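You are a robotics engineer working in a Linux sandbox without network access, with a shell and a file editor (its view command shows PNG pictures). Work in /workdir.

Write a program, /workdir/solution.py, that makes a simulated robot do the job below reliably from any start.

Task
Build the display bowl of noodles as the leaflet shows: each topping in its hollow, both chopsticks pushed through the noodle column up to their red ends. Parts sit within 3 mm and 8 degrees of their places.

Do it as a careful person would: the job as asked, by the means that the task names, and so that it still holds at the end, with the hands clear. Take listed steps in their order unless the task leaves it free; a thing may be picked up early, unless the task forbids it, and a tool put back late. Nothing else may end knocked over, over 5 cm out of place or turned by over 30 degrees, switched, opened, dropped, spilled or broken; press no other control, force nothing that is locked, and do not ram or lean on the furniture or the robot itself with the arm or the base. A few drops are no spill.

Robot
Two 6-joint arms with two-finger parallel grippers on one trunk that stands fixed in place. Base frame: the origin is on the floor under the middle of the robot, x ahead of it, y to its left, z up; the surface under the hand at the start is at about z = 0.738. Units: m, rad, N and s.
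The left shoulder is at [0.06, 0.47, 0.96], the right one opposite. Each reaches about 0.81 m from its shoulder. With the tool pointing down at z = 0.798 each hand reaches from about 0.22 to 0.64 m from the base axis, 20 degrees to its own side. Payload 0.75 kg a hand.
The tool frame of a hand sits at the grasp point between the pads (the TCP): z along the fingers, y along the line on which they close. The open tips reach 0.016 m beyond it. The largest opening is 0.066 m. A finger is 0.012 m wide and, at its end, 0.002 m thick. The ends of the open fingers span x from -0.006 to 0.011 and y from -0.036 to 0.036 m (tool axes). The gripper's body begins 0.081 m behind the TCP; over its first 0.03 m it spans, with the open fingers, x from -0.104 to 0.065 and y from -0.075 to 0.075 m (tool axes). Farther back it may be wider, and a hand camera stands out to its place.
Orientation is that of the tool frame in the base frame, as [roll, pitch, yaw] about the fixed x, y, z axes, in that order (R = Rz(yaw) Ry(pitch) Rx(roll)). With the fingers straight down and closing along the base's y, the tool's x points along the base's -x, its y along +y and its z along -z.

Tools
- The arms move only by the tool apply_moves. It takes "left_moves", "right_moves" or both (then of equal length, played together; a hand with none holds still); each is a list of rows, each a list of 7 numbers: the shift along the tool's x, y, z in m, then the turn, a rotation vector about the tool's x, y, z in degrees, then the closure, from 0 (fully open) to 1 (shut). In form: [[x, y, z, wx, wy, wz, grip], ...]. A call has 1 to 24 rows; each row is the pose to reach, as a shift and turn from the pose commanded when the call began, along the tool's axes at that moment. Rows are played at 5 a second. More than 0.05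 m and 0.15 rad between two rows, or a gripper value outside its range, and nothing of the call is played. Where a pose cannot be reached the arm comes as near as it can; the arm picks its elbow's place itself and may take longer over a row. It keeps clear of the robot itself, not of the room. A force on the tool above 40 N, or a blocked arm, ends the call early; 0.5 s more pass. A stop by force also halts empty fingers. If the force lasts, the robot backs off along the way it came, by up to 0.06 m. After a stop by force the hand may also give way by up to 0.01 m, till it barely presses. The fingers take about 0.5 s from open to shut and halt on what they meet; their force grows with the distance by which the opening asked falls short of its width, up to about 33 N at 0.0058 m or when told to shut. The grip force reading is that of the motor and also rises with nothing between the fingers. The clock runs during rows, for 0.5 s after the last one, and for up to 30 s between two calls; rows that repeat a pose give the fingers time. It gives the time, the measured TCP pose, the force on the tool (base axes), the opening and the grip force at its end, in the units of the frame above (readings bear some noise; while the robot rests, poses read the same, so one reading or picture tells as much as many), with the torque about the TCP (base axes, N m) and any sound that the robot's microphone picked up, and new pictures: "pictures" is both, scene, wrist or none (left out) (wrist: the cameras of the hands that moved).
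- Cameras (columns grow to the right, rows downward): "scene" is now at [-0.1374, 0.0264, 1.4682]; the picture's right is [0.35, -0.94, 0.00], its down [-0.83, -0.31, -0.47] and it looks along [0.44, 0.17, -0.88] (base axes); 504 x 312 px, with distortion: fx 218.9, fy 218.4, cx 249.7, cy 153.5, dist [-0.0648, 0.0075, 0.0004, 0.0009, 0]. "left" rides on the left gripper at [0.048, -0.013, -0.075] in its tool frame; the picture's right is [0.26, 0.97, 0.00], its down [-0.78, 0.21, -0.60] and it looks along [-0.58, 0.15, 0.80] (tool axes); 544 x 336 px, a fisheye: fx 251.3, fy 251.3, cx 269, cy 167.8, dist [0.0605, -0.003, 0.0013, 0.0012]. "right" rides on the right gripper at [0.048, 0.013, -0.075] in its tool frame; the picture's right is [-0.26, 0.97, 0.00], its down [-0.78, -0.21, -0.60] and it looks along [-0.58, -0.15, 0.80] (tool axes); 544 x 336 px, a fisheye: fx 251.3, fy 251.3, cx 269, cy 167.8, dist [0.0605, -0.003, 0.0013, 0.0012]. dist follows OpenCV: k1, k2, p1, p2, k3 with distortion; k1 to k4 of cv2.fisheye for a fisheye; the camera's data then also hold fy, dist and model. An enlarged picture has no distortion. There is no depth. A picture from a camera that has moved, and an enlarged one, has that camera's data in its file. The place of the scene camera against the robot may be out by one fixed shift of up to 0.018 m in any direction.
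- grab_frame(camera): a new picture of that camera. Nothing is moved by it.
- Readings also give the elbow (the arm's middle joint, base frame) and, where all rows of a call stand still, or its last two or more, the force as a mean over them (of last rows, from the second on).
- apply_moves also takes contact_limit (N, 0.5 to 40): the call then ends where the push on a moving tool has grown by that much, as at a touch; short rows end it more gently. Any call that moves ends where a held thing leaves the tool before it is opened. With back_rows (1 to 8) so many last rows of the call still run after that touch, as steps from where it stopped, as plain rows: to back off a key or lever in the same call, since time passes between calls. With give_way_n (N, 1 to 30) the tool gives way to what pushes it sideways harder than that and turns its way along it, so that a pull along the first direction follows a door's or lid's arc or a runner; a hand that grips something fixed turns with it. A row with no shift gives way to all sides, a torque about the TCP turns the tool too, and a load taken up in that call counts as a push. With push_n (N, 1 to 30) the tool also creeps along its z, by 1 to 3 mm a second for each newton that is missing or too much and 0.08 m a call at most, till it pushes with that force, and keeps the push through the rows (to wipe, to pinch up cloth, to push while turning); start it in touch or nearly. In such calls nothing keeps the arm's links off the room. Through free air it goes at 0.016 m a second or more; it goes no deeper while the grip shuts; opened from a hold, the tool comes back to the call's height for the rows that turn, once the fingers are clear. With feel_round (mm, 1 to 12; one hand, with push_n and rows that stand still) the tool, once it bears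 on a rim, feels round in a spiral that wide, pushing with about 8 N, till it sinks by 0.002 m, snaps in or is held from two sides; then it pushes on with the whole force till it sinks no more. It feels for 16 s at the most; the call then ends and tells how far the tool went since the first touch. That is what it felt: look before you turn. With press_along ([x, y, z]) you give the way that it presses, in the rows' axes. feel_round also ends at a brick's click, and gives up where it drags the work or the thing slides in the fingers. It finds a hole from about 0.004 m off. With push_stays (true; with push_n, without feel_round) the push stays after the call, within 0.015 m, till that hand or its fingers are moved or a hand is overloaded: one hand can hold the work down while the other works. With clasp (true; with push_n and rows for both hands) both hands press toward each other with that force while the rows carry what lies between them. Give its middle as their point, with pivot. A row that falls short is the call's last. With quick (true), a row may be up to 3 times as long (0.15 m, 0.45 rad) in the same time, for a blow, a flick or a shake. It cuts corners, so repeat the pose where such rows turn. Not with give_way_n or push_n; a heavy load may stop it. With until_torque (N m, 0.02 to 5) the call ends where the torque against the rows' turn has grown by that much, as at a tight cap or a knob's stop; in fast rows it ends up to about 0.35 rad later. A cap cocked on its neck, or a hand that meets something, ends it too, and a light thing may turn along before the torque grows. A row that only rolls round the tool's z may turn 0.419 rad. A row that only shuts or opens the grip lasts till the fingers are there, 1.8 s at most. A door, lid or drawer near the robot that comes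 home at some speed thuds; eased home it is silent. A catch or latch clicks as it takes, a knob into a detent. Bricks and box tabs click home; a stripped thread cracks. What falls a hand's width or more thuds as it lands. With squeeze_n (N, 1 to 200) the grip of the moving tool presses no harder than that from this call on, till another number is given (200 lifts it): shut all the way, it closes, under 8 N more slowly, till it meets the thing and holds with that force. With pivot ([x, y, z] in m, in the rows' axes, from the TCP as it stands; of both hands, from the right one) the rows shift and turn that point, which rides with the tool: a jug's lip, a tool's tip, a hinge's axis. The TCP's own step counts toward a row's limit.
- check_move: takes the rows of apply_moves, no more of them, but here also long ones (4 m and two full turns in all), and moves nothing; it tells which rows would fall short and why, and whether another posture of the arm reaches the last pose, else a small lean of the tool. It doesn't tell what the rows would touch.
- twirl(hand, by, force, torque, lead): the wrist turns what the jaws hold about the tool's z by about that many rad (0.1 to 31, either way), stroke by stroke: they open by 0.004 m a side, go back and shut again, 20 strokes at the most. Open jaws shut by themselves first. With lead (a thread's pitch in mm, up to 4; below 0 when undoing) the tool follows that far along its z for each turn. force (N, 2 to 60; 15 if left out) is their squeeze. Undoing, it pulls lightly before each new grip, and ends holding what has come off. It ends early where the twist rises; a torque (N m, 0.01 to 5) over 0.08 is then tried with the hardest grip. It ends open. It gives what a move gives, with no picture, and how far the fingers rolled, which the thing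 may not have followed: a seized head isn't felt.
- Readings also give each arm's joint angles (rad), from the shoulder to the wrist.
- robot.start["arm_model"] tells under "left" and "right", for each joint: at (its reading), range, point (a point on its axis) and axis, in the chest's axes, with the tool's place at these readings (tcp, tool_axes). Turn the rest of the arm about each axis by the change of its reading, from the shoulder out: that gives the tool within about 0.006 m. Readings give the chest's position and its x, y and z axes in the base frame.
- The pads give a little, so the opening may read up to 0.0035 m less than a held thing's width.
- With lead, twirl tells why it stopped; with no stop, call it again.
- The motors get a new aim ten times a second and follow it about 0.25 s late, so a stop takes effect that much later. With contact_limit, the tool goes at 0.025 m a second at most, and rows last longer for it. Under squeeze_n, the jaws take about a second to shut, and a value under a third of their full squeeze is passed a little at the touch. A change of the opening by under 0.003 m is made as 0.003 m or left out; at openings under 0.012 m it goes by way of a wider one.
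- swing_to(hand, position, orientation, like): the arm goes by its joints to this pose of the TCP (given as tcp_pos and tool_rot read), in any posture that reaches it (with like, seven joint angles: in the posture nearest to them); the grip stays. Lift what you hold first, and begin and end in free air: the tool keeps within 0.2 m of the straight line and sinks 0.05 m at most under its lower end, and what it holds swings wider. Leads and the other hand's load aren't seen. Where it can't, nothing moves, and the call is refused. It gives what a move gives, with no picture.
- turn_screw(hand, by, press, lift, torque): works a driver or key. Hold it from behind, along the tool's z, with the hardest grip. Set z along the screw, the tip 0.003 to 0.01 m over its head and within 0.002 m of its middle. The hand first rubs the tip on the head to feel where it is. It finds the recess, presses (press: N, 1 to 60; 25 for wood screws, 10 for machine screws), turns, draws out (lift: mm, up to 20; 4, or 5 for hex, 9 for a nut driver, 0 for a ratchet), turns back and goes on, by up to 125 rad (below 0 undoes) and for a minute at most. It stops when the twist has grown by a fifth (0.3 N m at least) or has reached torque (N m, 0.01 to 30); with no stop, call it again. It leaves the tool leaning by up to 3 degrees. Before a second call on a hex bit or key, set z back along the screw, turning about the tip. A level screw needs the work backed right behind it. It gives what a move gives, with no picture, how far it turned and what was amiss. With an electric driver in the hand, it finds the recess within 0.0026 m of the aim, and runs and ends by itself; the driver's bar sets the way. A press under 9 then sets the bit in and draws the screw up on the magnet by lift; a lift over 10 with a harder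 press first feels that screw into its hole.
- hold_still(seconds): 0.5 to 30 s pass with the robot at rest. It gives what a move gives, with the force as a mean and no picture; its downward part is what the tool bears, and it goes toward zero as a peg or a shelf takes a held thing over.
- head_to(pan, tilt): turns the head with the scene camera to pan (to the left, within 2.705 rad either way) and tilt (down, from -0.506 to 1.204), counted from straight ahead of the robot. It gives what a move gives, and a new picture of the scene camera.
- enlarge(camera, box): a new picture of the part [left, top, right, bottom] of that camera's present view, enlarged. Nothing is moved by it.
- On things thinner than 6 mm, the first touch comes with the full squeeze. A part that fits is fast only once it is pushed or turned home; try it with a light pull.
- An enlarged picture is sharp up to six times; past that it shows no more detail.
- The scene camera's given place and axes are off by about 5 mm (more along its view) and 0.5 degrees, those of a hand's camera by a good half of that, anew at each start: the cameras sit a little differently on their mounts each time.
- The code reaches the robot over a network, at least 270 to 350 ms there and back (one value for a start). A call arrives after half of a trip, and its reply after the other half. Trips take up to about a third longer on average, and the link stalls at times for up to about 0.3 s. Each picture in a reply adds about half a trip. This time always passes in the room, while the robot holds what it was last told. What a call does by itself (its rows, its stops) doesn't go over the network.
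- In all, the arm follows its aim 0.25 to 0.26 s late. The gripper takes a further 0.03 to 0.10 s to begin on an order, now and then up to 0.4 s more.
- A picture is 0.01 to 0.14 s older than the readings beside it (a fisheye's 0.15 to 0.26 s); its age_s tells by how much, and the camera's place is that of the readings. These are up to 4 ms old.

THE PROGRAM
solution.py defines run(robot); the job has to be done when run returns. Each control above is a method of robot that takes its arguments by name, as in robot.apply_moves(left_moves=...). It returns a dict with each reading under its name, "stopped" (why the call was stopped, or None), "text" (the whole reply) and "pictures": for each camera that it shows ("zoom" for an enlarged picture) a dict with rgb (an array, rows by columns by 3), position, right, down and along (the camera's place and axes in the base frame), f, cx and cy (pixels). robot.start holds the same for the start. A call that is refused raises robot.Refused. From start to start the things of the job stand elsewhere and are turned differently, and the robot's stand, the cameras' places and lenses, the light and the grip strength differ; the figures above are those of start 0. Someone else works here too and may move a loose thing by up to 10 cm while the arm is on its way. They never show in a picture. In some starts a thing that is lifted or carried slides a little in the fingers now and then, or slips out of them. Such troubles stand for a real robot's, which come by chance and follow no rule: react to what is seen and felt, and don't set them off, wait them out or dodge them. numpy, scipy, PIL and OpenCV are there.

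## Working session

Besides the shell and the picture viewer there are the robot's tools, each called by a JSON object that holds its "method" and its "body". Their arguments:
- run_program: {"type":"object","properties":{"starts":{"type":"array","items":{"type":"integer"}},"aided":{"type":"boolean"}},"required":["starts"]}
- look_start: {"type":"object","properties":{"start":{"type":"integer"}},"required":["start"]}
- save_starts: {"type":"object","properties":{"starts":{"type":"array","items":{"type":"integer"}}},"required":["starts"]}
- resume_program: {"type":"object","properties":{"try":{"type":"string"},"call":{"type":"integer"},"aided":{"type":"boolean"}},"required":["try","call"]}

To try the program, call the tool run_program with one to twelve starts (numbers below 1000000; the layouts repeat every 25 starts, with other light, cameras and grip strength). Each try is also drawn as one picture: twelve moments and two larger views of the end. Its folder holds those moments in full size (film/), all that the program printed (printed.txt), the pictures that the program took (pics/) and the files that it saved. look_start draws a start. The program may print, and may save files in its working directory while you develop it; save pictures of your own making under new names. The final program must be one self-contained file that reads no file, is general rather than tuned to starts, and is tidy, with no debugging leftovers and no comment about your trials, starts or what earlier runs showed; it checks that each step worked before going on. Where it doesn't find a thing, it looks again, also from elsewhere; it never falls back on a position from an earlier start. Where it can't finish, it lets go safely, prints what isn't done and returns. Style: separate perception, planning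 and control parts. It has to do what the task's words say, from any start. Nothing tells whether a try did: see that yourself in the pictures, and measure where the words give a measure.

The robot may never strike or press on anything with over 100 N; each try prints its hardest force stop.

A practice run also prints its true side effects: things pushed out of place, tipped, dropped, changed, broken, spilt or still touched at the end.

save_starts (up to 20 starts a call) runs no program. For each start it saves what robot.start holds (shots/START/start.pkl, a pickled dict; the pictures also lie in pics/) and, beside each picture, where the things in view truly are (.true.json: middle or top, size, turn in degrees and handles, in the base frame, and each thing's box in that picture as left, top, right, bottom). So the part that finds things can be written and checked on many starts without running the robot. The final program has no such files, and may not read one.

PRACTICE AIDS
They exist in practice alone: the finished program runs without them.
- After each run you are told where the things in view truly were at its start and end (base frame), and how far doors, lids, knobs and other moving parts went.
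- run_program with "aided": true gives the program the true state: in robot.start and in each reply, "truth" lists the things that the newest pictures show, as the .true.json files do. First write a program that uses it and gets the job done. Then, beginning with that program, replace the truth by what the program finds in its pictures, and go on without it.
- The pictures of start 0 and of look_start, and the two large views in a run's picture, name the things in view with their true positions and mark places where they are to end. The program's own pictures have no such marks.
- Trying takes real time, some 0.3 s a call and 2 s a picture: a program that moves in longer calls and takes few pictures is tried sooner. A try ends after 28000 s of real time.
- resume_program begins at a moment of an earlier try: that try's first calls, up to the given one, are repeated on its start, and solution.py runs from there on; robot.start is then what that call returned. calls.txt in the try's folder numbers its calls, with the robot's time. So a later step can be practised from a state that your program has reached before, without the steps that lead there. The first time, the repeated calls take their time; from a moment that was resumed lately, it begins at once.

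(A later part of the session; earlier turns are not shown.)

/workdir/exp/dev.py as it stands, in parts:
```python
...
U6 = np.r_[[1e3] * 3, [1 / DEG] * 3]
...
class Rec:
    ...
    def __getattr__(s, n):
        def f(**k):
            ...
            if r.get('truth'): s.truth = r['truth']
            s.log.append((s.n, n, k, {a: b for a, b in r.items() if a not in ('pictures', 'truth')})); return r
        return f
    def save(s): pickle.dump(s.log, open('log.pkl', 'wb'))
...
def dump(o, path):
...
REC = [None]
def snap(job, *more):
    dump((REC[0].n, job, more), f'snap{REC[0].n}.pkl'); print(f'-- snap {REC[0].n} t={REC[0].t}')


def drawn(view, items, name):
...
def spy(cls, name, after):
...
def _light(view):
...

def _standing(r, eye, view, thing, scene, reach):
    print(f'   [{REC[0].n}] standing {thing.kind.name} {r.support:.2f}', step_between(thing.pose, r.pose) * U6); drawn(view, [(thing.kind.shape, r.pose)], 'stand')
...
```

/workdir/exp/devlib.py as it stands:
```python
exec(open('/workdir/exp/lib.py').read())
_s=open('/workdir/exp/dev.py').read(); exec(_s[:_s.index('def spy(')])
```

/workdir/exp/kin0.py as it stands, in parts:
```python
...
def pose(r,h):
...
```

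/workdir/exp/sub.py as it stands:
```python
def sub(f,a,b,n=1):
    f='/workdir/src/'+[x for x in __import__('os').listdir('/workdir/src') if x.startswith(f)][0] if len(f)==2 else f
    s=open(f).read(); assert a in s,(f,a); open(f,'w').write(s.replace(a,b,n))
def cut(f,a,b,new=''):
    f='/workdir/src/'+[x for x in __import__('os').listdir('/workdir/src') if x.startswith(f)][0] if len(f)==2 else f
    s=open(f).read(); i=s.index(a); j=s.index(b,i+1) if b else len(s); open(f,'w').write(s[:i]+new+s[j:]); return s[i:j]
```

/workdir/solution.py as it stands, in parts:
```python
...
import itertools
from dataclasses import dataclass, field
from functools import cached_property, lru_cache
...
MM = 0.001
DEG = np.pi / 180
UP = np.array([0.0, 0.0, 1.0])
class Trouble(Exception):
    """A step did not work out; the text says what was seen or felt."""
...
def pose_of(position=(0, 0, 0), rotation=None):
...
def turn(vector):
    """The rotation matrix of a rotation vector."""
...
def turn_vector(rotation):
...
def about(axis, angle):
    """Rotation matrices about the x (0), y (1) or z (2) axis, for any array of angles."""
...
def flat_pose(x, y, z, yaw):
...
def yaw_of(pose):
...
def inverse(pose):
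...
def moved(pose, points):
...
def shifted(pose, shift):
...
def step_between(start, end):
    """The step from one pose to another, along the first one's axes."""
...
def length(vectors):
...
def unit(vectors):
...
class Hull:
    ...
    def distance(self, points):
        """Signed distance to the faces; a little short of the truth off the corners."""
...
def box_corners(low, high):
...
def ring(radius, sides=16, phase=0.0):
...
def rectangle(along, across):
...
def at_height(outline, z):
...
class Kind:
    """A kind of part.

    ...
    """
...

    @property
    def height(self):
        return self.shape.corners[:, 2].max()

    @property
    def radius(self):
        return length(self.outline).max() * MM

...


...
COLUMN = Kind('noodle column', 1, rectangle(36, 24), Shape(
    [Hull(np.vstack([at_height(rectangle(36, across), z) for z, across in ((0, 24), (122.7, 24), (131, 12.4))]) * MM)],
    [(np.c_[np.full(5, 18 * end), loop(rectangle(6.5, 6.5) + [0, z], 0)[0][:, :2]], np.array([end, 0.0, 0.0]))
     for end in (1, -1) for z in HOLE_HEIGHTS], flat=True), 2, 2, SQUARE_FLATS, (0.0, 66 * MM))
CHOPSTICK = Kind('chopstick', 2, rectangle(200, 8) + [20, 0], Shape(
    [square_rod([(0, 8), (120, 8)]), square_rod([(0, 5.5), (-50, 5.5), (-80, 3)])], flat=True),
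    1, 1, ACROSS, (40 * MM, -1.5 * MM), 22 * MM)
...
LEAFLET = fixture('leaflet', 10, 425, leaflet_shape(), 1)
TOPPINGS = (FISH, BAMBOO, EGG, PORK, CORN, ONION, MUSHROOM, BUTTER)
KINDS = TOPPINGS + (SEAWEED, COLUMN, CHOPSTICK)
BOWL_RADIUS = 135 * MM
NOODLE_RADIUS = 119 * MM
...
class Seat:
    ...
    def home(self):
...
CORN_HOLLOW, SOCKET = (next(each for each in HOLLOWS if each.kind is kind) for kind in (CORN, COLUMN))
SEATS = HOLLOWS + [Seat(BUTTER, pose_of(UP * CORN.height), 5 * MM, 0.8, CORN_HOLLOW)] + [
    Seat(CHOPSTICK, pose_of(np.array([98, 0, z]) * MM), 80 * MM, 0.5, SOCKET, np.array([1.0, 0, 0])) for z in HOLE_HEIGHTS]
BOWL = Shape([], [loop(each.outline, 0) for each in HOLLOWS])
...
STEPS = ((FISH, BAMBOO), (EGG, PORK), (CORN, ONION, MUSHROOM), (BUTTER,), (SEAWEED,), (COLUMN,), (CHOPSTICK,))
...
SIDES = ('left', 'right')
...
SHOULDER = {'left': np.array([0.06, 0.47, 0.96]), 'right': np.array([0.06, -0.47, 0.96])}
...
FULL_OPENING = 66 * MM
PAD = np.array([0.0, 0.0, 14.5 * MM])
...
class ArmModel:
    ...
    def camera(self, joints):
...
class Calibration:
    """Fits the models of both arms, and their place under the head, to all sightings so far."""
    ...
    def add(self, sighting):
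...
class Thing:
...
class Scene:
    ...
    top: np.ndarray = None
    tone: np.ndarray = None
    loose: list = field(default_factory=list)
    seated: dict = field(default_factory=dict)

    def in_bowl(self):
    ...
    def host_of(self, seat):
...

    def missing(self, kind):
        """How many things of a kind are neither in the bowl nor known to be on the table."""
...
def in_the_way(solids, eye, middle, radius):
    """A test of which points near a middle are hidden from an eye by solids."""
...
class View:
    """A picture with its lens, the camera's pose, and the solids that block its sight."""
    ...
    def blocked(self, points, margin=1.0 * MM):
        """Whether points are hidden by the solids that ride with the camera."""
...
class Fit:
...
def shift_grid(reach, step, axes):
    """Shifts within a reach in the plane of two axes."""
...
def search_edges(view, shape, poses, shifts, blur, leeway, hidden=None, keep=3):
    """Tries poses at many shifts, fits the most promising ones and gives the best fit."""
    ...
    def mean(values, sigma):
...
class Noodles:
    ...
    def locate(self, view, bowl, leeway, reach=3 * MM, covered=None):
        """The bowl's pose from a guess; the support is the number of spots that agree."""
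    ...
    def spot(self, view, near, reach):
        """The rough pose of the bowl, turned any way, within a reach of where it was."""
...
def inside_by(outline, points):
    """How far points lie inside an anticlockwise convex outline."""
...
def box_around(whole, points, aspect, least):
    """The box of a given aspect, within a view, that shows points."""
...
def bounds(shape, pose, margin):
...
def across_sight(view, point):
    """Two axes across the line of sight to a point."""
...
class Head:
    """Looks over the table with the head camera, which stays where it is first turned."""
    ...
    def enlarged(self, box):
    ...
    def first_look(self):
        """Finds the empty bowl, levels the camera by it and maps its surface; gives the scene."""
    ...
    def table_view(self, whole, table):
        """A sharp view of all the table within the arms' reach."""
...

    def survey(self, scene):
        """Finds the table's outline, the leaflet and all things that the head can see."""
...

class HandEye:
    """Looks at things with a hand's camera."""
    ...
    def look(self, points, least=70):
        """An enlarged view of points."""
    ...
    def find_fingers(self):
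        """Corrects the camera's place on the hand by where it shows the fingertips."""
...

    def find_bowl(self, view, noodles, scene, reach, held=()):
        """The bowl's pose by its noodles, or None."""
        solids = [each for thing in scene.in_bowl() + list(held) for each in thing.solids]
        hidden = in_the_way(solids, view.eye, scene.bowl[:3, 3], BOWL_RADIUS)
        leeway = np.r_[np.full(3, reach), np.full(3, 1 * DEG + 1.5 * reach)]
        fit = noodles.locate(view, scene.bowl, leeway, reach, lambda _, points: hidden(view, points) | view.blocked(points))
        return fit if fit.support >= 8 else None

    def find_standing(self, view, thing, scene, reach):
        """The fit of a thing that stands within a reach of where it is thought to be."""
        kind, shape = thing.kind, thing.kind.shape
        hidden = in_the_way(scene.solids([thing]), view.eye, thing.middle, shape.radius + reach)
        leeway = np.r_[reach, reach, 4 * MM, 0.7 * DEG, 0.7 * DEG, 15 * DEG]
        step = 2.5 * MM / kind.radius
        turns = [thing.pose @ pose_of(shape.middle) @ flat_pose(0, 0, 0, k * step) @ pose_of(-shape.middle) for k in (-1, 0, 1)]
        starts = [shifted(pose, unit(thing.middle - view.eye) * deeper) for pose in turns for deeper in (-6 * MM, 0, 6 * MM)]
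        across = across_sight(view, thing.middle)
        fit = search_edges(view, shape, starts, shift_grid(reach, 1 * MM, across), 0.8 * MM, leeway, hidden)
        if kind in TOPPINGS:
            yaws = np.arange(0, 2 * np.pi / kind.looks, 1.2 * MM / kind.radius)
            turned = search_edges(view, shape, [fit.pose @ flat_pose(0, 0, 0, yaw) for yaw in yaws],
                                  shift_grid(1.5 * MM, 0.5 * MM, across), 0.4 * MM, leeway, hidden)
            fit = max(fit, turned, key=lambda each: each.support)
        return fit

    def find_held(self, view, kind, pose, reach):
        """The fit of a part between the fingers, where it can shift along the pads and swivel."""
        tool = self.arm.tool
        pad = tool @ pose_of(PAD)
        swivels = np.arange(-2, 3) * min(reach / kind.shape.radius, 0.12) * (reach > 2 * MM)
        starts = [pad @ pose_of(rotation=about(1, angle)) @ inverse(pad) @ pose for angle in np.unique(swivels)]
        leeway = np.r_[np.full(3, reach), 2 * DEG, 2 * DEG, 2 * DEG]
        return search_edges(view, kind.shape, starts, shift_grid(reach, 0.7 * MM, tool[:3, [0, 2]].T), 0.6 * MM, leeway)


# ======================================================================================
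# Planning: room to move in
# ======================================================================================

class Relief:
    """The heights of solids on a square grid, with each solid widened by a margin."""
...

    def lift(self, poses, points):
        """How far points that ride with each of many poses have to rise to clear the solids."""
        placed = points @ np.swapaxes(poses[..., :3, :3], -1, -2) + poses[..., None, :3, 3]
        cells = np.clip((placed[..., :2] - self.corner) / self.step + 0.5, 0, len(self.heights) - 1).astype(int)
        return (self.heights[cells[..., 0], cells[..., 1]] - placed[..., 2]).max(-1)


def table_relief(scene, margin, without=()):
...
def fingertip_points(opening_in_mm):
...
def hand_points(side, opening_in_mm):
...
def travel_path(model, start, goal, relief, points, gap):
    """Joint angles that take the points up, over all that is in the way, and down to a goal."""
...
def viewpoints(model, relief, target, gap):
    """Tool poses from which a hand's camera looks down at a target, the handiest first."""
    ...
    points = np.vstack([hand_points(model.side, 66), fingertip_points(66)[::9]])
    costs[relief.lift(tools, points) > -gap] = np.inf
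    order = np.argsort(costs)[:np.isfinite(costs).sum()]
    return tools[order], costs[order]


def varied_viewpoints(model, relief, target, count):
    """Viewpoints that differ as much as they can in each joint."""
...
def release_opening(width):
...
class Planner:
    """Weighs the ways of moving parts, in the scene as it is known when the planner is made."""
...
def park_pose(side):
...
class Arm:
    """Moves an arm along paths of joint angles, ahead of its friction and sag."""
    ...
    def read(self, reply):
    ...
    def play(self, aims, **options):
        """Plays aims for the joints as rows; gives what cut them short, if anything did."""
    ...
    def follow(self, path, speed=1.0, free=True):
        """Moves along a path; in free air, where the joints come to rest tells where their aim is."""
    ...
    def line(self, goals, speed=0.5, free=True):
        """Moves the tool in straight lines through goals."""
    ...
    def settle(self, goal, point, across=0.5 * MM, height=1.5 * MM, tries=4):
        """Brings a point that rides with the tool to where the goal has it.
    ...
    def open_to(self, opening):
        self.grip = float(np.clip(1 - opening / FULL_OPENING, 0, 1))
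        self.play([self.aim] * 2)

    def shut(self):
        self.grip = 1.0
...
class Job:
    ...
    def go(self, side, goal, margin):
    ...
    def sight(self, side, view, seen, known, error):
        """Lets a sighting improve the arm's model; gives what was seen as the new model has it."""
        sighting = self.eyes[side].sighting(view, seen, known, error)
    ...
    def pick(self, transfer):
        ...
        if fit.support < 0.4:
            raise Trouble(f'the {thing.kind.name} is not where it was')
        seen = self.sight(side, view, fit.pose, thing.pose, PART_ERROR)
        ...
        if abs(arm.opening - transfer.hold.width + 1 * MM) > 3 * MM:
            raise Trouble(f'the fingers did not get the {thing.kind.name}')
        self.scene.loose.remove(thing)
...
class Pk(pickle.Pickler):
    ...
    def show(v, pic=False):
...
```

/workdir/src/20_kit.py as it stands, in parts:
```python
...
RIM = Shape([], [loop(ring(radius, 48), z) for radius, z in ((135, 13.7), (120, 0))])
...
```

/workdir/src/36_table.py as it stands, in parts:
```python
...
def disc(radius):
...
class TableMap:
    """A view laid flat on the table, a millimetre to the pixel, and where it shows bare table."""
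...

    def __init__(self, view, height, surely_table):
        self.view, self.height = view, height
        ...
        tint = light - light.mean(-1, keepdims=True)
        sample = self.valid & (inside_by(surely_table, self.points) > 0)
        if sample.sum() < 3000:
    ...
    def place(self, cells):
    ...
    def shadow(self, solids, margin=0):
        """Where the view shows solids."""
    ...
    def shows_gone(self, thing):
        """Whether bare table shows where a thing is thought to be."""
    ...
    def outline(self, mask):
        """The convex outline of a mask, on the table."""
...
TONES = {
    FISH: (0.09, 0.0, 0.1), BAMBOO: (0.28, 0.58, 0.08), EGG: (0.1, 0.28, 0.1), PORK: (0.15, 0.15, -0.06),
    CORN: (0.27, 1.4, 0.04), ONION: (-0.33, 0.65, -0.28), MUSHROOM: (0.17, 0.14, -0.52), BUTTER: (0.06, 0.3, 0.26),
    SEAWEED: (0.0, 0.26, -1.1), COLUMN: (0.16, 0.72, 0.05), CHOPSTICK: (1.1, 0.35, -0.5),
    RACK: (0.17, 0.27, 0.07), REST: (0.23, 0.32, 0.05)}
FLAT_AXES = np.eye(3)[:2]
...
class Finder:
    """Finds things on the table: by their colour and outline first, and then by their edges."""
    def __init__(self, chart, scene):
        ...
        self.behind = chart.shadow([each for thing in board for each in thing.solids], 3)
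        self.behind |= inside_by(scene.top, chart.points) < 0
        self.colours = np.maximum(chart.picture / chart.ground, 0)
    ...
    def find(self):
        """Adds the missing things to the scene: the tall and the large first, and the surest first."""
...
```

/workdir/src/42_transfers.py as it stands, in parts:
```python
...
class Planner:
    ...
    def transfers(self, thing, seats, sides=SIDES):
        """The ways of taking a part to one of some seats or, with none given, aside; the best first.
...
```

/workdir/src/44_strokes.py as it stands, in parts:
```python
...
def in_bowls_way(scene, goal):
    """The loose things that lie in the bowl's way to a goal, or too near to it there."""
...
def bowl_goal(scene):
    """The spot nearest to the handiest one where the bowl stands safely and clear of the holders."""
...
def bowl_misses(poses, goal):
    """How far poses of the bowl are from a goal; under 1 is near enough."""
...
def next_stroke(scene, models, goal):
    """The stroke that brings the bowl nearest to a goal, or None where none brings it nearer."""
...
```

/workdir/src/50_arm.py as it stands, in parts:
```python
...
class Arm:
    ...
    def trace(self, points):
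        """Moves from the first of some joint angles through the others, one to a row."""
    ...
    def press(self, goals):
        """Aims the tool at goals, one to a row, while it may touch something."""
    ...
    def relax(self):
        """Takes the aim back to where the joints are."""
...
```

View /tmp/a.png

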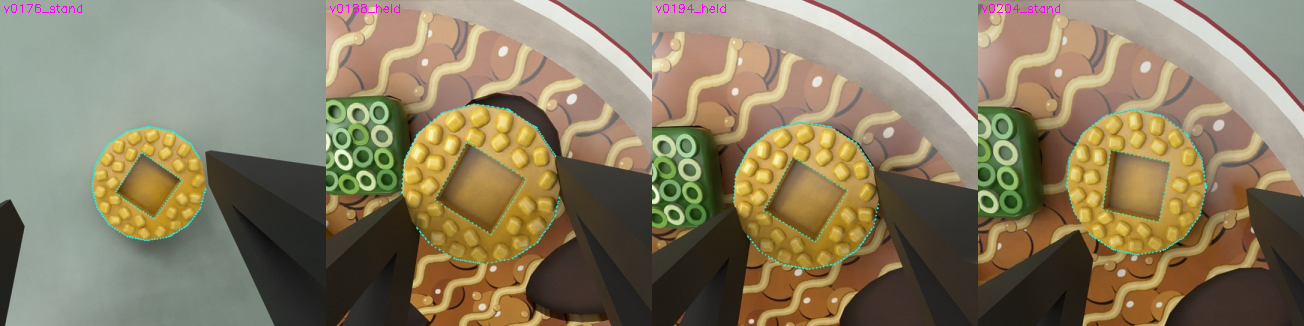

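```bash
cd /workdir && python3 - <<'EOF'
exec(open('/workdir/exp/sub.py').read())
cut('38','    def survey(self, scene):','class HandEye','''    def find_bowl(self, scene, whole=None):
        """Finds the bowl again, by its rim and then by its noodles."""
        whole = whole or self.whole()
        for reach in (0.0, 0.16):
            near = scene.bowl
            if reach:
                near = search_edges(whole, RIM, [near], shift_grid(reach, 4 * MM, FLAT_AXES), 3 * MM, self.BOWL_LEEWAY).pose
            rim = moved(near, at_height(ring(BOWL_RADIUS + 15 * MM), 0))
            view = View(self.enlarged(box_around(whole, rim, self.ASPECT, 60)), self.pose)
            for guess in (near, self.noodles.spot(view, near, 50 * MM).pose):
                fit = self.noodles.locate(view, guess, self.BOWL_LEEWAY, 8 * MM, replace(scene, bowl=guess).cover(view))
                if fit.support >= 25:
                    scene.bowl = flat_pose(*fit.pose[:2, 3], scene.bowl[2, 3], yaw_of(fit.pose))
                    return view
        raise Trouble('the bowl is not to be seen')

    def survey(self, scene):
        """Brings the scene up to date with all that the head can see."""
        whole = self.whole()
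        if scene.top is not None:
            self.find_bowl(scene, whole)
        chart = TableMap(self.table_view(whole, scene.table), scene.table, rectangle(0.3, 0.7) + [0.47, scene.bowl[1, 3]])
        if scene.top is None:
            scene.top, scene.tone = chart.outline(chart.bare), chart.tone
            poses = [flat_pose(0.78, scene.bowl[1, 3], scene.table, yaw * DEG) for yaw in range(-20, 21, 4)]
            leeway = np.r_[20 * MM, 20 * MM, 1 * MM, 0.1 * DEG, 0.1 * DEG, 6 * DEG]
            board = search_edges(whole, LEAFLET.shape, poses, shift_grid(0.24, 8 * MM, FLAT_AXES), 5 * MM, leeway)
            scene.loose.append(Thing(LEAFLET, board.pose))
        spots = chart.points[::10, ::10].reshape(-1, 3)
        in_reach = np.min([length((spots - SHOULDER[side])[:, :2]) for side in SIDES], 0) < 0.75
        scene.unseen = spots[in_reach & (inside_by(scene.top, spots) > -30 * MM)]
        update_scene(scene, chart)


''')
sub('00','import dataclass, field','import dataclass, field, replace')
sub('28','''    tone: np.ndarray = None
''','''    tone: np.ndarray = None
    unseen: np.ndarray = None
''')
sub('28','''    def missing(self''','''    def cover(self, view, more=()):
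        """A test of which points of the bowl's surface a view does not show."""
        solids = self.solids(bowl=False) + [each for thing in self.in_bowl() + list(more) for each in thing.solids]
        hidden = in_the_way(solids, view.eye, self.bowl[:3, 3], BOWL_RADIUS)
        return lambda _, points: hidden(view, points) | view.blocked(points)

    def missing(self''')
open('src/36_table.py','a').write('''def update_scene(scene, chart):
    """Strikes the things that a chart shows to be gone, adds those that it shows, and notes what stays unseen."""
    scene.loose = [thing for thing in scene.loose if thing.kind is LEAFLET or not chart.shows_gone(thing)]
    Finder(chart, scene).find()
    columns, rows = np.clip(chart.cells(scene.unseen), 0, np.array(chart.SIZE) - 1).T
    unseen = cv2.dilate(chart.bare.astype(np.uint8), disc(3))[rows, columns] == 0
    unseen &= np.min([thing.distance(scene.unseen) for thing in scene.loose], 0) > 12 * MM
    scene.unseen = scene.unseen[unseen & (length(scene.unseen[:, :2] - scene.bowl[:2, 3]) > BOWL_RADIUS - 15 * MM)]


''')
cut('38','    def find_bowl(self, view, noodles',None,'''    def find_bowl(self, view, noodles, scene, reach, held=()):
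        """The bowl's pose by its noodles, or None."""
        leeway = np.r_[np.full(3, reach), np.full(3, 1 * DEG + 1.5 * reach)]
        fit = noodles.locate(view, scene.bowl, leeway, reach, scene.cover(view, held))
        return fit if fit.support >= 8 else None

    def find_standing(self, view, thing, scene, reach):
        """The fit of a thing that stands within a reach of where it is thought to be."""
        kind, shape = thing.kind, thing.kind.shape
        hidden = in_the_way(scene.solids([thing]), view.eye, thing.middle, shape.radius + reach)
        leeway = np.r_[reach, reach, 4 * MM, 0.7 * DEG, 0.7 * DEG, 15 * DEG]
        step = 2.5 * MM / kind.radius
        turns = [thing.pose @ pose_of(shape.middle) @ flat_pose(0, 0, 0, k * step) @ pose_of(-shape.middle) for k in (-1, 0, 1)]
        starts = [shifted(pose, unit(thing.middle - view.eye) * deeper) for pose in turns for deeper in (-6 * MM, 0, 6 * MM)]
        across = across_sight(view, thing.middle)
        fit = search_edges(view, shape, starts, shift_grid(reach, 1 * MM, across), 0.8 * MM, leeway, hidden)
        if kind in TOPPINGS:
            yaws = np.arange(0, 2 * np.pi / kind.looks, 1.2 * MM / kind.radius)
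            turned = search_edges(view, shape, [fit.pose @ flat_pose(0, 0, 0, yaw) for yaw in yaws],
                                  shift_grid(1.5 * MM, 0.5 * MM, across), 0.4 * MM, leeway, hidden)
            fit = max(fit, turned, key=lambda each: each.support)
        return fit

    def find_held(self, view, kind, pose, reach, hidden=None):
        """The fit of a part between the fingers, where it can shift along the pads and swivel."""
        pad = self.arm.tool @ pose_of(PAD)
        swivels = np.arange(-3, 4) * min(0.7 * reach / kind.shape.radius, 0.1) if reach > 2 * MM else [0]
        starts = [pad @ pose_of(rotation=about(1, angle)) @ inverse(pad) @ pose for angle in swivels]
        leeway = np.r_[reach, 1 * MM, reach, 1 * DEG, 2 * DEG, 2 * DEG]
        shifts = shift_grid(reach, 0.7 * MM, pad[:3, [0, 2]].T)
        return search_edges(view, kind.shape, starts, shifts, 0.6 * MM, leeway, hidden, pivot=inverse(pose) @ pad)

    def find_seated(self, view, seat, home, hidden):
        """The fit of a part within the play of its seat."""
        shape, rocking = seat.kind.shape, seat.rocking
        tilts = shift_grid(rocking, rocking / 3, FLAT_AXES) if rocking > 1 * DEG else np.zeros((1, 3))
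        starts = [home @ pose_of(rotation=turn(tilt)) for tilt in tilts]
        leeway = np.r_[np.full(3, 0.5 * MM), rocking / 2, rocking / 2, 2 * DEG]
        return search_edges(view, shape, starts, shift_grid(1 * MM, 0.5 * MM, home[:3, :2].T), 0.5 * MM, leeway, hidden)
''')
sub('20','''    @property
    def lead(self):''','''    @property
    def rocking(self):
        """How far the part can lean in its place."""
        return 0.6 * DEG if self.kind in TOPPINGS else 2.4 * self.play * MM / self.depth

    @property
    def lead(self):''')
EOF
git -C /workdir status >/dev/null 2>&1 || true
cat > src/46_entries.py <<'EOF'
# ======================================================================================
# Planning: the last millimetres into a hollow
# ======================================================================================

def entry_poses(seat, outward, attempt):
    """Poses about a hollow's mouth that dip a part's low side in, draw it to the wall and set it upright."""
    kind = seat.kind
    low = outward[:2] * (-1) ** attempt
    if len(kind.outline) <= 8:
        low = np.sign(low)
    low = unit(low)
    slope = np.clip(low * 1.1 / np.abs(kind.outline).max(0), -0.06, 0.06)
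    stages = [(-1.0, 4.5, 1), (-1.0, 1.5, 1), (-1.0, -1, 1), (-1.0, -2.5, 1), (1.0, -2.5, 1), (2.5, -2.5, 1), (-0.5, -3, 1),
              (2.0, -3.5, 1), (1.5, -4.5, 0.5), (0.5, -6, 0), (0, -8, 0)]
    return [pose_of(np.r_[low * ahead, height] * MM, turn(np.r_[-slope[1], slope[0], 0] * share)) for ahead, height, share in stages]
EOF
cat > src/55_hands.py <<'EOF'
# ======================================================================================
# Control: both hands, guided by their cameras
# ======================================================================================

STILL_BOWL_ERROR = [0.6 * MM] * 3 + [0.2 * DEG] * 3
BOWL_ERROR = [2 * MM, 2 * MM, 0.6 * MM, 0.2 * DEG, 0.2 * DEG, 1 * DEG]
PART_ERROR = [2 * MM, 2 * MM, 2 * MM, 1.5 * DEG, 1.5 * DEG, 1e3]


class Hands:
    """Takes, puts down and seats parts, and keeps the scene and the arms' models up to date."""

    def __init__(self, robot):
        self.arms = {side: Arm(robot, side) for side in SIDES}
        self.models = {side: arm.model for side, arm in self.arms.items()}
        self.eyes = {side: HandEye(robot, arm) for side, arm in self.arms.items()}
        self.head = Head(robot)
        self.scene = self.head.first_look()
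        self.calibration = Calibration(self.models, self.head.pose[:3, 3])
        self.side = SIDES[0]
        self.held = None

    @property
    def arm(self):
        return self.arms[self.side]

    @property
    def eye(self):
        return self.eyes[self.side]

    @property
    def part(self):
        """The pose of the held part."""
        return self.arm.tool @ self.held.pose

    def carrying(self, pose):
        """The tool's pose at which the held part has a pose."""
        return pose @ inverse(self.held.pose)

    def use(self, side):
        """Goes on with a hand, once the other one is out of the way."""
        if side != self.side:
            self.park()
        self.side = side

    def park(self):
        if not self.arm.parked:
            self.travel(park_pose(self.side), 25 * MM)
            self.arm.parked = True

    def travel(self, goal, margin=14 * MM):
        """Takes the hand over all obstacles to a goal."""
        arm, size = self.arm, round(self.arm.opening / MM)
        points = [hand_points(self.side, size), fingertip_points(size)[::5]]
        if self.held is not None:
            points.append(moved(self.held.pose, self.held.kind.shape.skin))
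        arm.follow(travel_path(arm.model, arm.joints, goal, table_relief(self.scene, margin), np.vstack(points), margin))

    def calibrate(self):
        """Looks at the bowl from several sides to learn the arm's errors."""
        eye, scene = self.eye, self.scene
        fingers_found, sightings = False, 0
        for goal in varied_viewpoints(self.arm.model, table_relief(scene, 35 * MM), scene.bowl[:3, 3], 8):
            self.travel(goal, 45 * MM)
            fingers_found = fingers_found or eye.find_fingers()
            view = eye.look(moved(scene.bowl, at_height(ring(NOODLE_RADIUS), 0)))
            fit = eye.find_bowl(view, self.head.noodles, scene, 25 * MM if sightings else 45 * MM)
            if fit is not None:
                self.sight(view, fit.pose, scene.bowl, STILL_BOWL_ERROR)
                sightings += 1
            if fingers_found and sightings >= 4:
                return
        raise Trouble(f'the {self.side} camera does not show the bowl and the fingers')

    def sight(self, view, seen, known, error):
        """Lets a sighting improve the arm's model; gives what was seen as the new model has it."""
        sighting = self.eye.sighting(view, seen, known, error)
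        self.calibration.add(sighting)
        view.pose = self.arm.model.camera(sighting.joints)
        return view.pose @ sighting.in_camera

    def inspect(self, target):
        """Looks at the table around a target with the hand that sees it best."""
        relief = table_relief(self.scene, 25 * MM)
        views = [(costs[0], side, tools[0]) for side in SIDES
                 for tools, costs in [viewpoints(self.models[side], relief, target, 60 * MM)] if len(tools)]
        if views:
            _, side, tool = min(views, key=lambda each: each[0])
            self.use(side)
            self.arm.open_to(FULL_OPENING)
            self.travel(tool, 30 * MM)
            view = self.eye.look(target + at_height(ring(0.13), 0))
            update_scene(self.scene, TableMap(view, self.scene.table, self.scene.top, self.scene.solids()))

    def approach(self, transfer):
        """Brings a hand over a part and finds exactly where the part stands."""
        self.use(transfer.side)
        thing = transfer.thing
        self.arm.open_to(transfer.opening)
        self.travel(shifted(thing.pose @ transfer.hold.tool, UP * thing.kind.hover))
        view = self.eye.look(bounds(thing.kind.shape, thing.pose, 14 * MM))
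        fit = self.eye.find_standing(view, thing, self.scene, 16 * MM)
        if fit.support < 0.5:
            self.scene.loose.remove(thing)
            raise Trouble(f'the {thing.kind.name} is not where it was')
        seen = self.sight(view, fit.pose, thing.pose, PART_ERROR)
        thing.pose = flat_pose(*seen[:2, 3], (seen[2, 3] + thing.pose[2, 3]) / 2, yaw_of(seen))

    def pick(self, transfer):
        """Takes hold of the part that the hand is over."""
        arm, thing = self.arm, transfer.thing
        grasp = thing.pose @ transfer.hold.tool
        above = shifted(grasp, UP * (thing.kind.hover - 12 * MM))
        arm.open_to(transfer.opening)
        if length(turn_vector(grasp @ inverse(arm.tool))) > 15 * DEG:
            self.travel(above)
        arm.settle(above, PAD, 2 * MM, 15 * MM)
        arm.line([grasp], 0.3)
        if length(moved(arm.tool, PAD) - moved(grasp, PAD)) > 6 * MM:
            raise Trouble(f'the fingers met something at the {thing.kind.name}')
        arm.settle(grasp, PAD, 1.2 * MM, 1.5 * MM, 3)
        short = (inverse(grasp) @ arm.tool)[:3, 3] * [1, 0, 1]
        arm.shut()
        if abs(arm.opening - transfer.hold.width + 1 * MM) > min(3 * MM, transfer.hold.width / 2):
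            raise Trouble(f'the fingers did not get the {thing.kind.name}')
        self.scene.loose.remove(thing)
        self.held = Thing(thing.kind, inverse(transfer.hold.tool @ pose_of(short)))

    def look_at_held(self, reach, around=()):
        """Finds the part in the fingers, in a view that also shows some points around it."""
        kind = self.held.kind
        near = np.minimum(kind.shape.corners, [kind.grip_at[0] + 30 * MM, np.inf, kind.grip_at[1] + 12 * MM])
        corners = moved(self.part, box_corners(near.min(0) - 5 * MM, near.max(0) + 5 * MM))
        view = self.eye.look(np.vstack([corners, *around]))
        fit = self.eye.find_held(view, kind, self.part, reach)
        if fit.support < 0.65:
            fit = max(fit, self.eye.find_held(view, kind, self.part, 12 * MM), key=lambda each: each.support)
        if fit.support < 0.35:
            raise Trouble(f'the {kind.name} does not show in the fingers')
        self.held.pose = inverse(self.arm.tool) @ fit.pose
        return view

    def bowl_in(self, view, things):
        """The bowl's pose as a view of the hand's camera shows it past some things."""
        for reach in (8 * MM, 30 * MM):
            fit = self.eye.find_bowl(view, self.head.noodles, self.scene, reach, things)
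            if fit is not None:
                return fit.pose
        raise Trouble('the bowl is not where it was')

    def surface_around(self, pose):
        return np.r_[pose[:2, 3], self.scene.bowl[2, 3]] + at_height(ring(50 * MM), 0)

    def let_go(self):
        """Opens the fingers and lifts them clear; gives the part as it was left."""
        arm, kind = self.arm, self.held.kind
        arm.relax()
        thing, self.held = Thing(kind, self.part), None
        arm.open_to(release_opening(arm.opening + 1 * MM))
        arm.line([shifted(arm.tool, UP * (kind.hover - 5 * MM))])
        return thing

    def put_down(self, goal):
        self.travel(self.carrying(shifted(goal, UP * 20 * MM)))
        self.look_at_held(4 * MM)
        self.arm.line([self.carrying(shifted(goal, UP * z * MM)) for z in (6, -3)], 0.2, False)
        thing = self.let_go()
        thing.pose = flat_pose(*thing.pose[:2, 3], goal[2, 3], yaw_of(thing.pose))
        self.scene.loose.append(thing)

    def look_at_hollow(self, seat, reach):
        """Finds the held part and the bowl under it; gives the scene as the hand has it."""
        view = self.look_at_held(reach, [self.surface_around(self.part)])
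        bowl = self.bowl_in(view, [Thing(seat.kind, self.part)])
        if reach > 2 * MM:
            bowl = self.sight(view, bowl, self.scene.bowl, BOWL_ERROR)
        return replace(self.scene, bowl=bowl)

    def enter(self, seat, mouth, attempt):
        """Tries to get the held part into a hollow's mouth; tells whether it went in."""
        arm = self.arm
        outward = unit((mouth[:3, 3] - SHOULDER[self.side]) * [1, 1, 0]) @ mouth[:3, :3]
        first, *others = [self.carrying(mouth @ pose) for pose in entry_poses(seat, outward, attempt)]
        arm.line([first], 0.3)
        arm.settle(first, self.held.pose[:3, 3], 0.8 * MM, 1.5 * MM, 3)
        arm.press(others)
        return (inverse(mouth) @ self.part)[2, 3] < -3 * MM

    def insert(self, seat, goal):
        """Puts the held part into its hollow, and lets go."""
        arm = self.arm
        turned = inverse(self.scene.host_of(seat) @ seat.home) @ goal
        self.travel(self.carrying(shifted(goal, UP * (seat.depth + 22 * MM))))
        for attempt in range(10):
            if attempt % 2 == 0:
                mouth = self.look_at_hollow(seat, 4 * MM).host_of(seat) @ seat.mouth @ turned
            if self.enter(seat, mouth, attempt):
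                break
            arm.line([shifted(arm.tool, UP * 10 * MM)])
        else:
            raise Trouble(f'the {seat.kind.name} does not go in')
        if seat.depth > 6 * MM:
            arm.line([self.carrying(mouth @ pose_of(-UP * (seat.depth + 5 * MM)))], 0.1, False)
        self.let_go()
        self.confirm(seat, turned)

    def confirm(self, seat, turned):
        """Looks whether a part sits in its hollow, and notes how it sits."""
        scene = self.scene
        thing = Thing(seat.kind, scene.host_of(seat) @ seat.home @ turned)
        view = self.eye.look(np.vstack([bounds(seat.kind.shape, thing.pose, 5 * MM), self.surface_around(thing.pose)]))
        seen = replace(scene, bowl=self.bowl_in(view, [thing]))
        thing.pose = seen.host_of(seat) @ seat.home @ turned
        fit = self.eye.find_seated(view, seat, thing.pose, in_the_way(seen.solids(), view.eye, thing.middle, seat.kind.shape.radius))
        rival = self.eye.find_standing(view, thing, seen, 10 * MM)
        if fit.support < max(0.45, rival.support - 0.12):
            raise Trouble(f'the {seat.kind.name} does not sit in its hollow')
        scene.seated[seat] = inverse(seen.bowl) @ fit.pose @ inverse(turned)

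    def look_at_column(self, seat, reach):
        """Finds the held chopstick and the column; gives the pose of the hole's mouth."""
        scene = self.scene
        column = Thing(COLUMN, scene.host_of(seat))
        view = self.eye.look(self.surface_around(column.pose @ pose_of(seat.way * 50 * MM)), 150)
        seen = replace(scene, bowl=self.bowl_in(view, [Thing(CHOPSTICK, self.part)]))
        view = self.look_at_held(reach, [moved(column.pose, box_corners((-22, -18, 70), (22, 18, 135)) * MM)])
        sticks = [Thing(CHOPSTICK, self.part)] + [each for each in seen.in_bowl() if each.kind is CHOPSTICK]
        hidden = in_the_way([each for stick in sticks for each in stick.solids], view.eye, column.middle, COLUMN.shape.radius)
        fit = self.eye.find_seated(view, SOCKET, seen.bowl @ SOCKET.home, hidden)
        if fit.support < 0.35:
            raise Trouble('the noodle column does not stand in its socket')
        scene.seated[SOCKET] = inverse(seen.bowl) @ fit.pose
        return fit.pose @ seat.mouth

    def thread(self, seat):
        """Pushes the held chopstick through the column up to its red end, and lets go."""
        arm = self.arm

        def at(depth):
            return self.carrying(mouth @ pose_of(-seat.way * depth))

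        mouth = self.scene.host_of(seat) @ seat.mouth
        self.travel(at(-20 * MM))
        mouth = self.look_at_column(seat, 4 * MM)
        for _ in range(8):
            arm.line([at(-4 * MM)], 0.3)
            mouth = self.look_at_column(seat, 2 * MM)
            arm.settle(at(-3 * MM), moved(self.held.pose, seat.lead), 0.9 * MM, 0.8 * MM, 6)
            arm.line([at(9 * MM)], 0.1, False)
            mouth = self.look_at_column(seat, 2 * MM)
            if (inverse(mouth) @ self.part)[:3, 3] @ seat.way < -5 * MM:
                break
            arm.line([at(-12 * MM)], 0.3)
        else:
            raise Trouble('the chopstick does not go in')
        arm.line([at(seat.depth + 1 * MM)], 0.15, False)
        self.look_at_column(seat, 2 * MM)
        self.let_go()
        self.scene.seated[seat] = self.scene.seated[SOCKET] @ seat.home

    def drag(self, stroke):
        """Takes the bowl by its rim and draws it along a stroke."""
        self.use(stroke.side)
        arm, tools = self.arm, stroke.poses @ stroke.tool
        arm.open_to(RIM_OPENING)
        self.travel(shifted(tools[0], UP * 35 * MM))
        arm.line([tools[0]], 0.3)
        if not arm.settle(tools[0], PAD, 2.5 * MM, 2 * MM, 3):
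            raise Trouble('the fingers met something at the rim')
        arm.shut()
        if abs(arm.opening - RIM_WIDTH) > 5 * MM:
            raise Trouble('the fingers did not get the rim')
        self.scene.bowl = stroke.poses[-1]
        arm.line(tools[1:], 0.45, False)
        arm.relax()
        arm.open_to(RIM_OPENING)
        arm.line([shifted(arm.tool, UP * 35 * MM)])
EOF
cat > src/60_job.py <<'EOF'
# ======================================================================================
# The job
# ======================================================================================

class Job:
    """Goes through the leaflet's steps, and sorts out what goes wrong on the way."""

    def __init__(self, robot):
        self.hands = Hands(robot)
        self.scene = self.hands.scene

    def planner(self):
        return Planner(self.scene, self.hands.models)

    def build(self):
        hands = self.hands
        hands.head.survey(self.scene)
        for side in SIDES:
            hands.use(side)
            hands.calibrate()
        self.search(KINDS)
        self.persist(self.bring_bowl)
        for step in STEPS:
            while any(seat.kind in step and seat not in self.scene.seated for seat in SEATS):
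                self.persist(self.fill, self.next_seat(step))
        hands.park()

    def persist(self, action, *arguments):
        """Tries an action until it works, and takes stock after each trouble."""
        for left in reversed(range(6)):
            try:
                return action(*arguments)
            except Trouble as trouble:
                print(f'Trouble: {trouble}')
                if not left:
                    raise
                self.take_stock()

    def take_stock(self):
        hands = self.hands
        hands.held = None
        hands.arm.relax()
        hands.arm.open_to(hands.arm.opening + 12 * MM)
        hands.park()
        hands.head.survey(self.scene)

    def search(self, kinds):
        """Looks with the hands where the head could not see, while things of some kinds are missing."""
        scene = self.scene
        while any(scene.missing(kind) > 0 for kind in kinds) and len(scene.unseen):
            near = length(scene.unseen[:, None] - scene.unseen) < 70 * MM
            near = near[(near @ np.where(inside_by(scene.top, scene.unseen) > 0, 1, 0.3)).argmax()]
            target, scene.unseen = scene.unseen[near].mean(0), scene.unseen[~near]
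            self.hands.inspect(target)

    def bring_bowl(self):
        """Clears the way, and draws the bowl to where both hands reach all its hollows."""
        scene, hands = self.scene, self.hands
        goal = bowl_goal(scene)
        if bowl_misses(scene.bowl, goal) < 1:
            return
        scene.bowl_way = list(np.linspace(scene.bowl[:2, 3], goal, 5))
        for thing in in_bowls_way(scene, goal):
            ways = self.planner().transfers(thing, [])
            if ways:
                self.move(ways[0], [])
        scene.bowl_way = []
        for _ in range(8):
            stroke = next_stroke(scene, hands.models, goal) if bowl_misses(scene.bowl, goal) > 1 else None
            if stroke is None:
                break
            hands.drag(stroke)
            hands.park()
            hands.head.find_bowl(scene)

    def best_transfer(self, planner, seat):
        ways = [way for thing in self.scene.loose if thing.kind is seat.kind for way in planner.transfers(thing, [seat])[:1]]
        return min(ways, key=lambda way: way.cost, default=None)

    def next_seat(self, step):
        """The open seat of a step that is hardest to fill, or the lower hole of the column."""
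        seats, planner = [seat for seat in SEATS if seat.kind in step and seat not in self.scene.seated], self.planner()
        if CHOPSTICK in step:
            return seats[0]
        return max(seats, key=lambda seat: getattr(self.best_transfer(planner, seat), 'cost', -1))

    def fill(self, seat):
        for _ in range(4):
            self.search([seat.kind])
            transfer = self.best_transfer(self.planner(), seat)
            if transfer is None:
                raise Trouble(f'no hand can bring a {seat.kind.name} to its place')
            self.move(transfer, [seat])
            if seat in self.scene.seated:
                return
        raise Trouble(f'no hold of the {seat.kind.name} suits its place')

    def move(self, transfer, seats):
        """Carries out a transfer, which is planned anew once the hand has seen the part from near."""
        hands = self.hands
        hands.approach(transfer)
        ways = self.planner().transfers(transfer.thing, seats, [transfer.side])
        if not ways:
            raise Trouble(f'the {transfer.thing.kind.name} cannot be taken as it lies')
        here = inverse(hands.arm.tool) @ transfer.thing.pose
        transfer = min(ways, key=lambda way: way.cost + length(turn_vector(here @ way.hold.tool)))
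        hands.pick(transfer)
        if transfer.seat is None:
            hands.put_down(transfer.goal)
        elif transfer.seat.kind is CHOPSTICK:
            hands.thread(transfer.seat)
        else:
            hands.insert(transfer.seat, transfer.goal)
EOF
python3 - <<'EOF'
exec(open('/workdir/exp/sub.py').read())
sub('36','def __init__(self, view, height, surely_table):','def __init__(self, view, height, surely_table, solids=()):')
sub('36','sample = self.valid & (inside_by(surely_table, self.points) > 0)','sample = self.valid & (inside_by(surely_table, self.points) > 0) & ~self.shadow(solids, 5)')
sub('36','inside_by(scene.top, chart.points) < 0','inside_by(scene.top, chart.points) < -0.04 * bool(chart.view.blockers)')
sub('50','''        self.grip = float(np.clip(1 - opening / FULL_OPENING, 0, 1))
        self.play([self.aim] * 2)''','''        grip = float(np.clip(1 - opening / FULL_OPENING, 0, 1))
        if abs(grip - self.grip) > 0.03:
            self.grip = grip
            self.play([self.aim] * 2)''')
sub('40','''    costs[relief.lift(tools, points) > -gap] = np.inf
''','''    costs[relief.lift(tools, points) > -gap] = np.inf
    sights = target + np.linspace(0.1, 1, 12)[:, None, None] * ((tools @ model.mount)[:, :3, 3] - target)
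    costs += 4 * (relief.over(sights) > 0).any(0)
''')
sub('40','''        placed = points @ np.swapaxes(poses[..., :3, :3], -1, -2) + poses[..., None, :3, 3]
        cells = np.clip((placed[..., :2] - self.corner) / self.step + 0.5, 0, len(self.heights) - 1).astype(int)
        return (self.heights[cells[..., 0], cells[..., 1]] - placed[..., 2]).max(-1)
''','''        return self.over(points @ np.swapaxes(poses[..., :3, :3], -1, -2) + poses[..., None, :3, 3]).max(-1)
''')
sub('40','''    def lift(self''','''    def over(self, points):
        """How high the solids stand over points."""
        cells = np.clip((points[..., :2] - self.corner) / self.step + 0.5, 0, len(self.heights) - 1).astype(int)
        return self.heights[cells[..., 0], cells[..., 1]] - points[..., 2]

    def lift(self''')
D='/workdir/exp/dev.py'
cut(D,'def _standing(',None,'''def say(*a): print(f'[{REC[0].n}]', *a)
def keep(name, *o): dump(o, f'd{REC[0].n:04d}_{name}.pkl')
def r1(v): return '(' + ' '.join(f'{x:.1f}' for x in v) + ')'
def _standing(r, eye, view, thing, scene, reach):
    say(f'  standing {thing.kind.name} {r.support:.2f}', r1(step_between(thing.pose, r.pose) * U6)); drawn(view, [(thing.kind.shape, r.pose)], 'stand')
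    keep('stand', _light(view), thing, scene, reach)
def _held(r, eye, view, kind, pose, reach, hidden=None):
    say(f'  held {r.support:.2f}', r1(step_between(pose, r.pose) * U6), 'sd', r1(np.sqrt(np.diag(r.spread)) * U6)); drawn(view, [(kind.shape, r.pose)], 'held')
    keep('held', _light(view), kind, pose, reach, eye.arm.tool)
def _bowl(r, eye, view, noodles, scene, reach, held=()):
    say('  bowl', r and (r.support, r1(step_between(scene.bowl, r.pose) * U6)))
    if not r or r.support < 20: drawn(view, [(BOWL, r.pose if r else scene.bowl)], 'bowl'); keep('bowl', _light(view), scene, reach, held)
def _seated(r, eye, view, seat, home, hidden):
    say(f'  seated {seat.kind.name} {r.support:.2f}', r1(step_between(home, r.pose) * U6)); drawn(view, [(seat.kind.shape, r.pose)], 'seated'); keep('seated', _light(view), seat, home)
spy(HandEye, 'find_standing', _standing); spy(HandEye, 'find_held', _held); spy(HandEye, 'find_bowl', _bowl); spy(HandEye, 'find_seated', _seated)
spy(HandEye, 'find_fingers', lambda r, eye: say('  fingers', r, eye.arm.model.mount[:3, 3] * 1e3))
spy(Head, 'find_bowl', lambda r, h, sc, *a: say('  head bowl', sc.bowl[:2, 3] * 1e3, round(yaw_of(sc.bowl) / DEG, 1)))
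spy(Hands, 'pick', lambda r, h, t: say('  picked', t.thing.kind.name, f'w {h.arm.opening * 1e3:.1f} cost {t.cost:.1f} pitch {np.arcsin(t.hold.tool[2, 0]) / DEG:.0f}', t.seat and SEATS.index(t.seat)))
spy(Hands, 'enter', lambda r, h, seat, mouth, k: say('  enter', k, r, r1(step_between(mouth, h.part) * U6), h.arm.reply[h.side + '_force']))
spy(Arm, 'play', lambda r, arm, *a, **k: r and say('  CUT', r))
_update = update_scene
def update_scene(scene, chart):
    keep('chart', _light(chart.view), scene); _update(scene, chart); say('  missing', [k.name for k in TONES if scene.missing(k)], len(scene.unseen))
    drawn(chart.view, [(t.kind.shape, t.pose) for t in scene.loose], 'chart')


def before(cls, name, first):
    old = getattr(cls, name)
    def new(self, *a, **k):
        first(self, *a, **k); return old(self, *a, **k)
    setattr(cls, name, new)


def _move(job, t, seats):
    say('MOVE', t.thing.kind.name, t.side, r1(t.thing.pose[:2, 3] * 1e3), [SEATS.index(s) for s in seats], f't={REC[0].t}'); snap(job, t, seats)
before(Job, 'move', _move)
before(Job, 'take_stock', lambda job: snap(job))
before(Hands, 'inspect', lambda h, t: say('INSPECT', t))
before(Hands, 'drag', lambda h, s: say('DRAG', s.side, s.poses[-1][:2, 3] * 1e3, round(yaw_of(s.poses[-1]) / DEG, 1)))
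before(Hands, 'let_go', lambda h: say('  let go', r1((inverse(h.scene.bowl) @ h.part)[:3, 3] * 1e3), h.arm.reply[h.side + '_force']))


def run(robot):
    import sys, contextlib
    REC[0] = r = Rec(robot); t0 = time.time()
    with open('trace.txt', 'w') as f, contextlib.redirect_stdout(f):
        try: experiment(r)
        except Exception: traceback.print_exc(file=f)
        finally: r.save()
    print(''.join([l[:110].rstrip() + '; ' for l in open('trace.txt') if l.startswith(('Trouble', 'Traceback', 'Not done', 'Done'))][-6:]), f'calls {r.n} t {r.t} real {time.time() - t0:.0f}')
''')
sub(D,"; print(f'-- snap {REC[0].n} t={REC[0].t}')","")
EOF
cat > exp/x4.py <<'EOF'
def experiment(robot):
    Job(robot).build()
EOF
cat > build_exp.sh <<'EOF'
#!/bin/sh
cd /workdir; python3 - "$1" <<'PY'
import glob,sys
fs=sorted(glob.glob('src/[0-8]*.py'))+(['exp/dev.py','exp/%s.py'%sys.argv[1]] if sys.argv[1] else glob.glob('src/9*.py'))
open('solution.py','w').write('\n\n\n'.join(open(f).read().strip('\n') for f in fs)+'\n')
PY
python3 -c "exec(open('solution.py').read())"
EOF
./build_exp.sh x4; python3 -m pyflakes solution.py 2>&1 | head
```

```text
python3.13: No module named pyflakes
```

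```bash
cd /workdir && cat > exp/lint.py <<'EOF'
import ast,builtins,symtable,re,sys
src=open('/workdir/solution.py').read(); g={}; exec(src,g)
def walk(t):
    for s in t.get_symbols():
        if s.is_global() and s.is_referenced() and s.get_name() not in g and not hasattr(builtins,s.get_name()): print('undefined',t.get_name(),s.get_name())
        if len(sys.argv)>1 and t.get_type()=='function' and s.is_local() and not s.is_referenced() and s.get_name() not in ('_','self','.0') and not any(s.get_name() in c.get_identifiers() for c in t.get_children()): print('unused local',t.get_name(),s.get_name())
    for c in t.get_children(): walk(c)
walk(symtable.symtable(src,'s','exec'))
if len(sys.argv)>1:
    for n in set(re.findall(r'(?:def|class) (\w+)',src))|set(re.findall(r'^ *([A-Z_]+) =',src,re.M))|set(re.findall(r'self\.(\w+) =',src)):
        if len(re.findall(r'\b'+n+r'\b',src))<2 and n not in ('run',): print('unused',n)
    print('long lines',[i+1 for i,l in enumerate(src.split('\n')) if len(l)>125])
EOF
echo 'python3 exp/lint.py' >> build_exp.sh; sed -i "s/if a not in ('pictures', 'truth')/if a not in ('pictures',)/" exp/dev.py; ./build_exp.sh x4
```

```text
undefined top r
undefined top z
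undefined top across
undefined top end
undefined top x
undefined top y
undefined top each
undefined top radius
undefined top k
```

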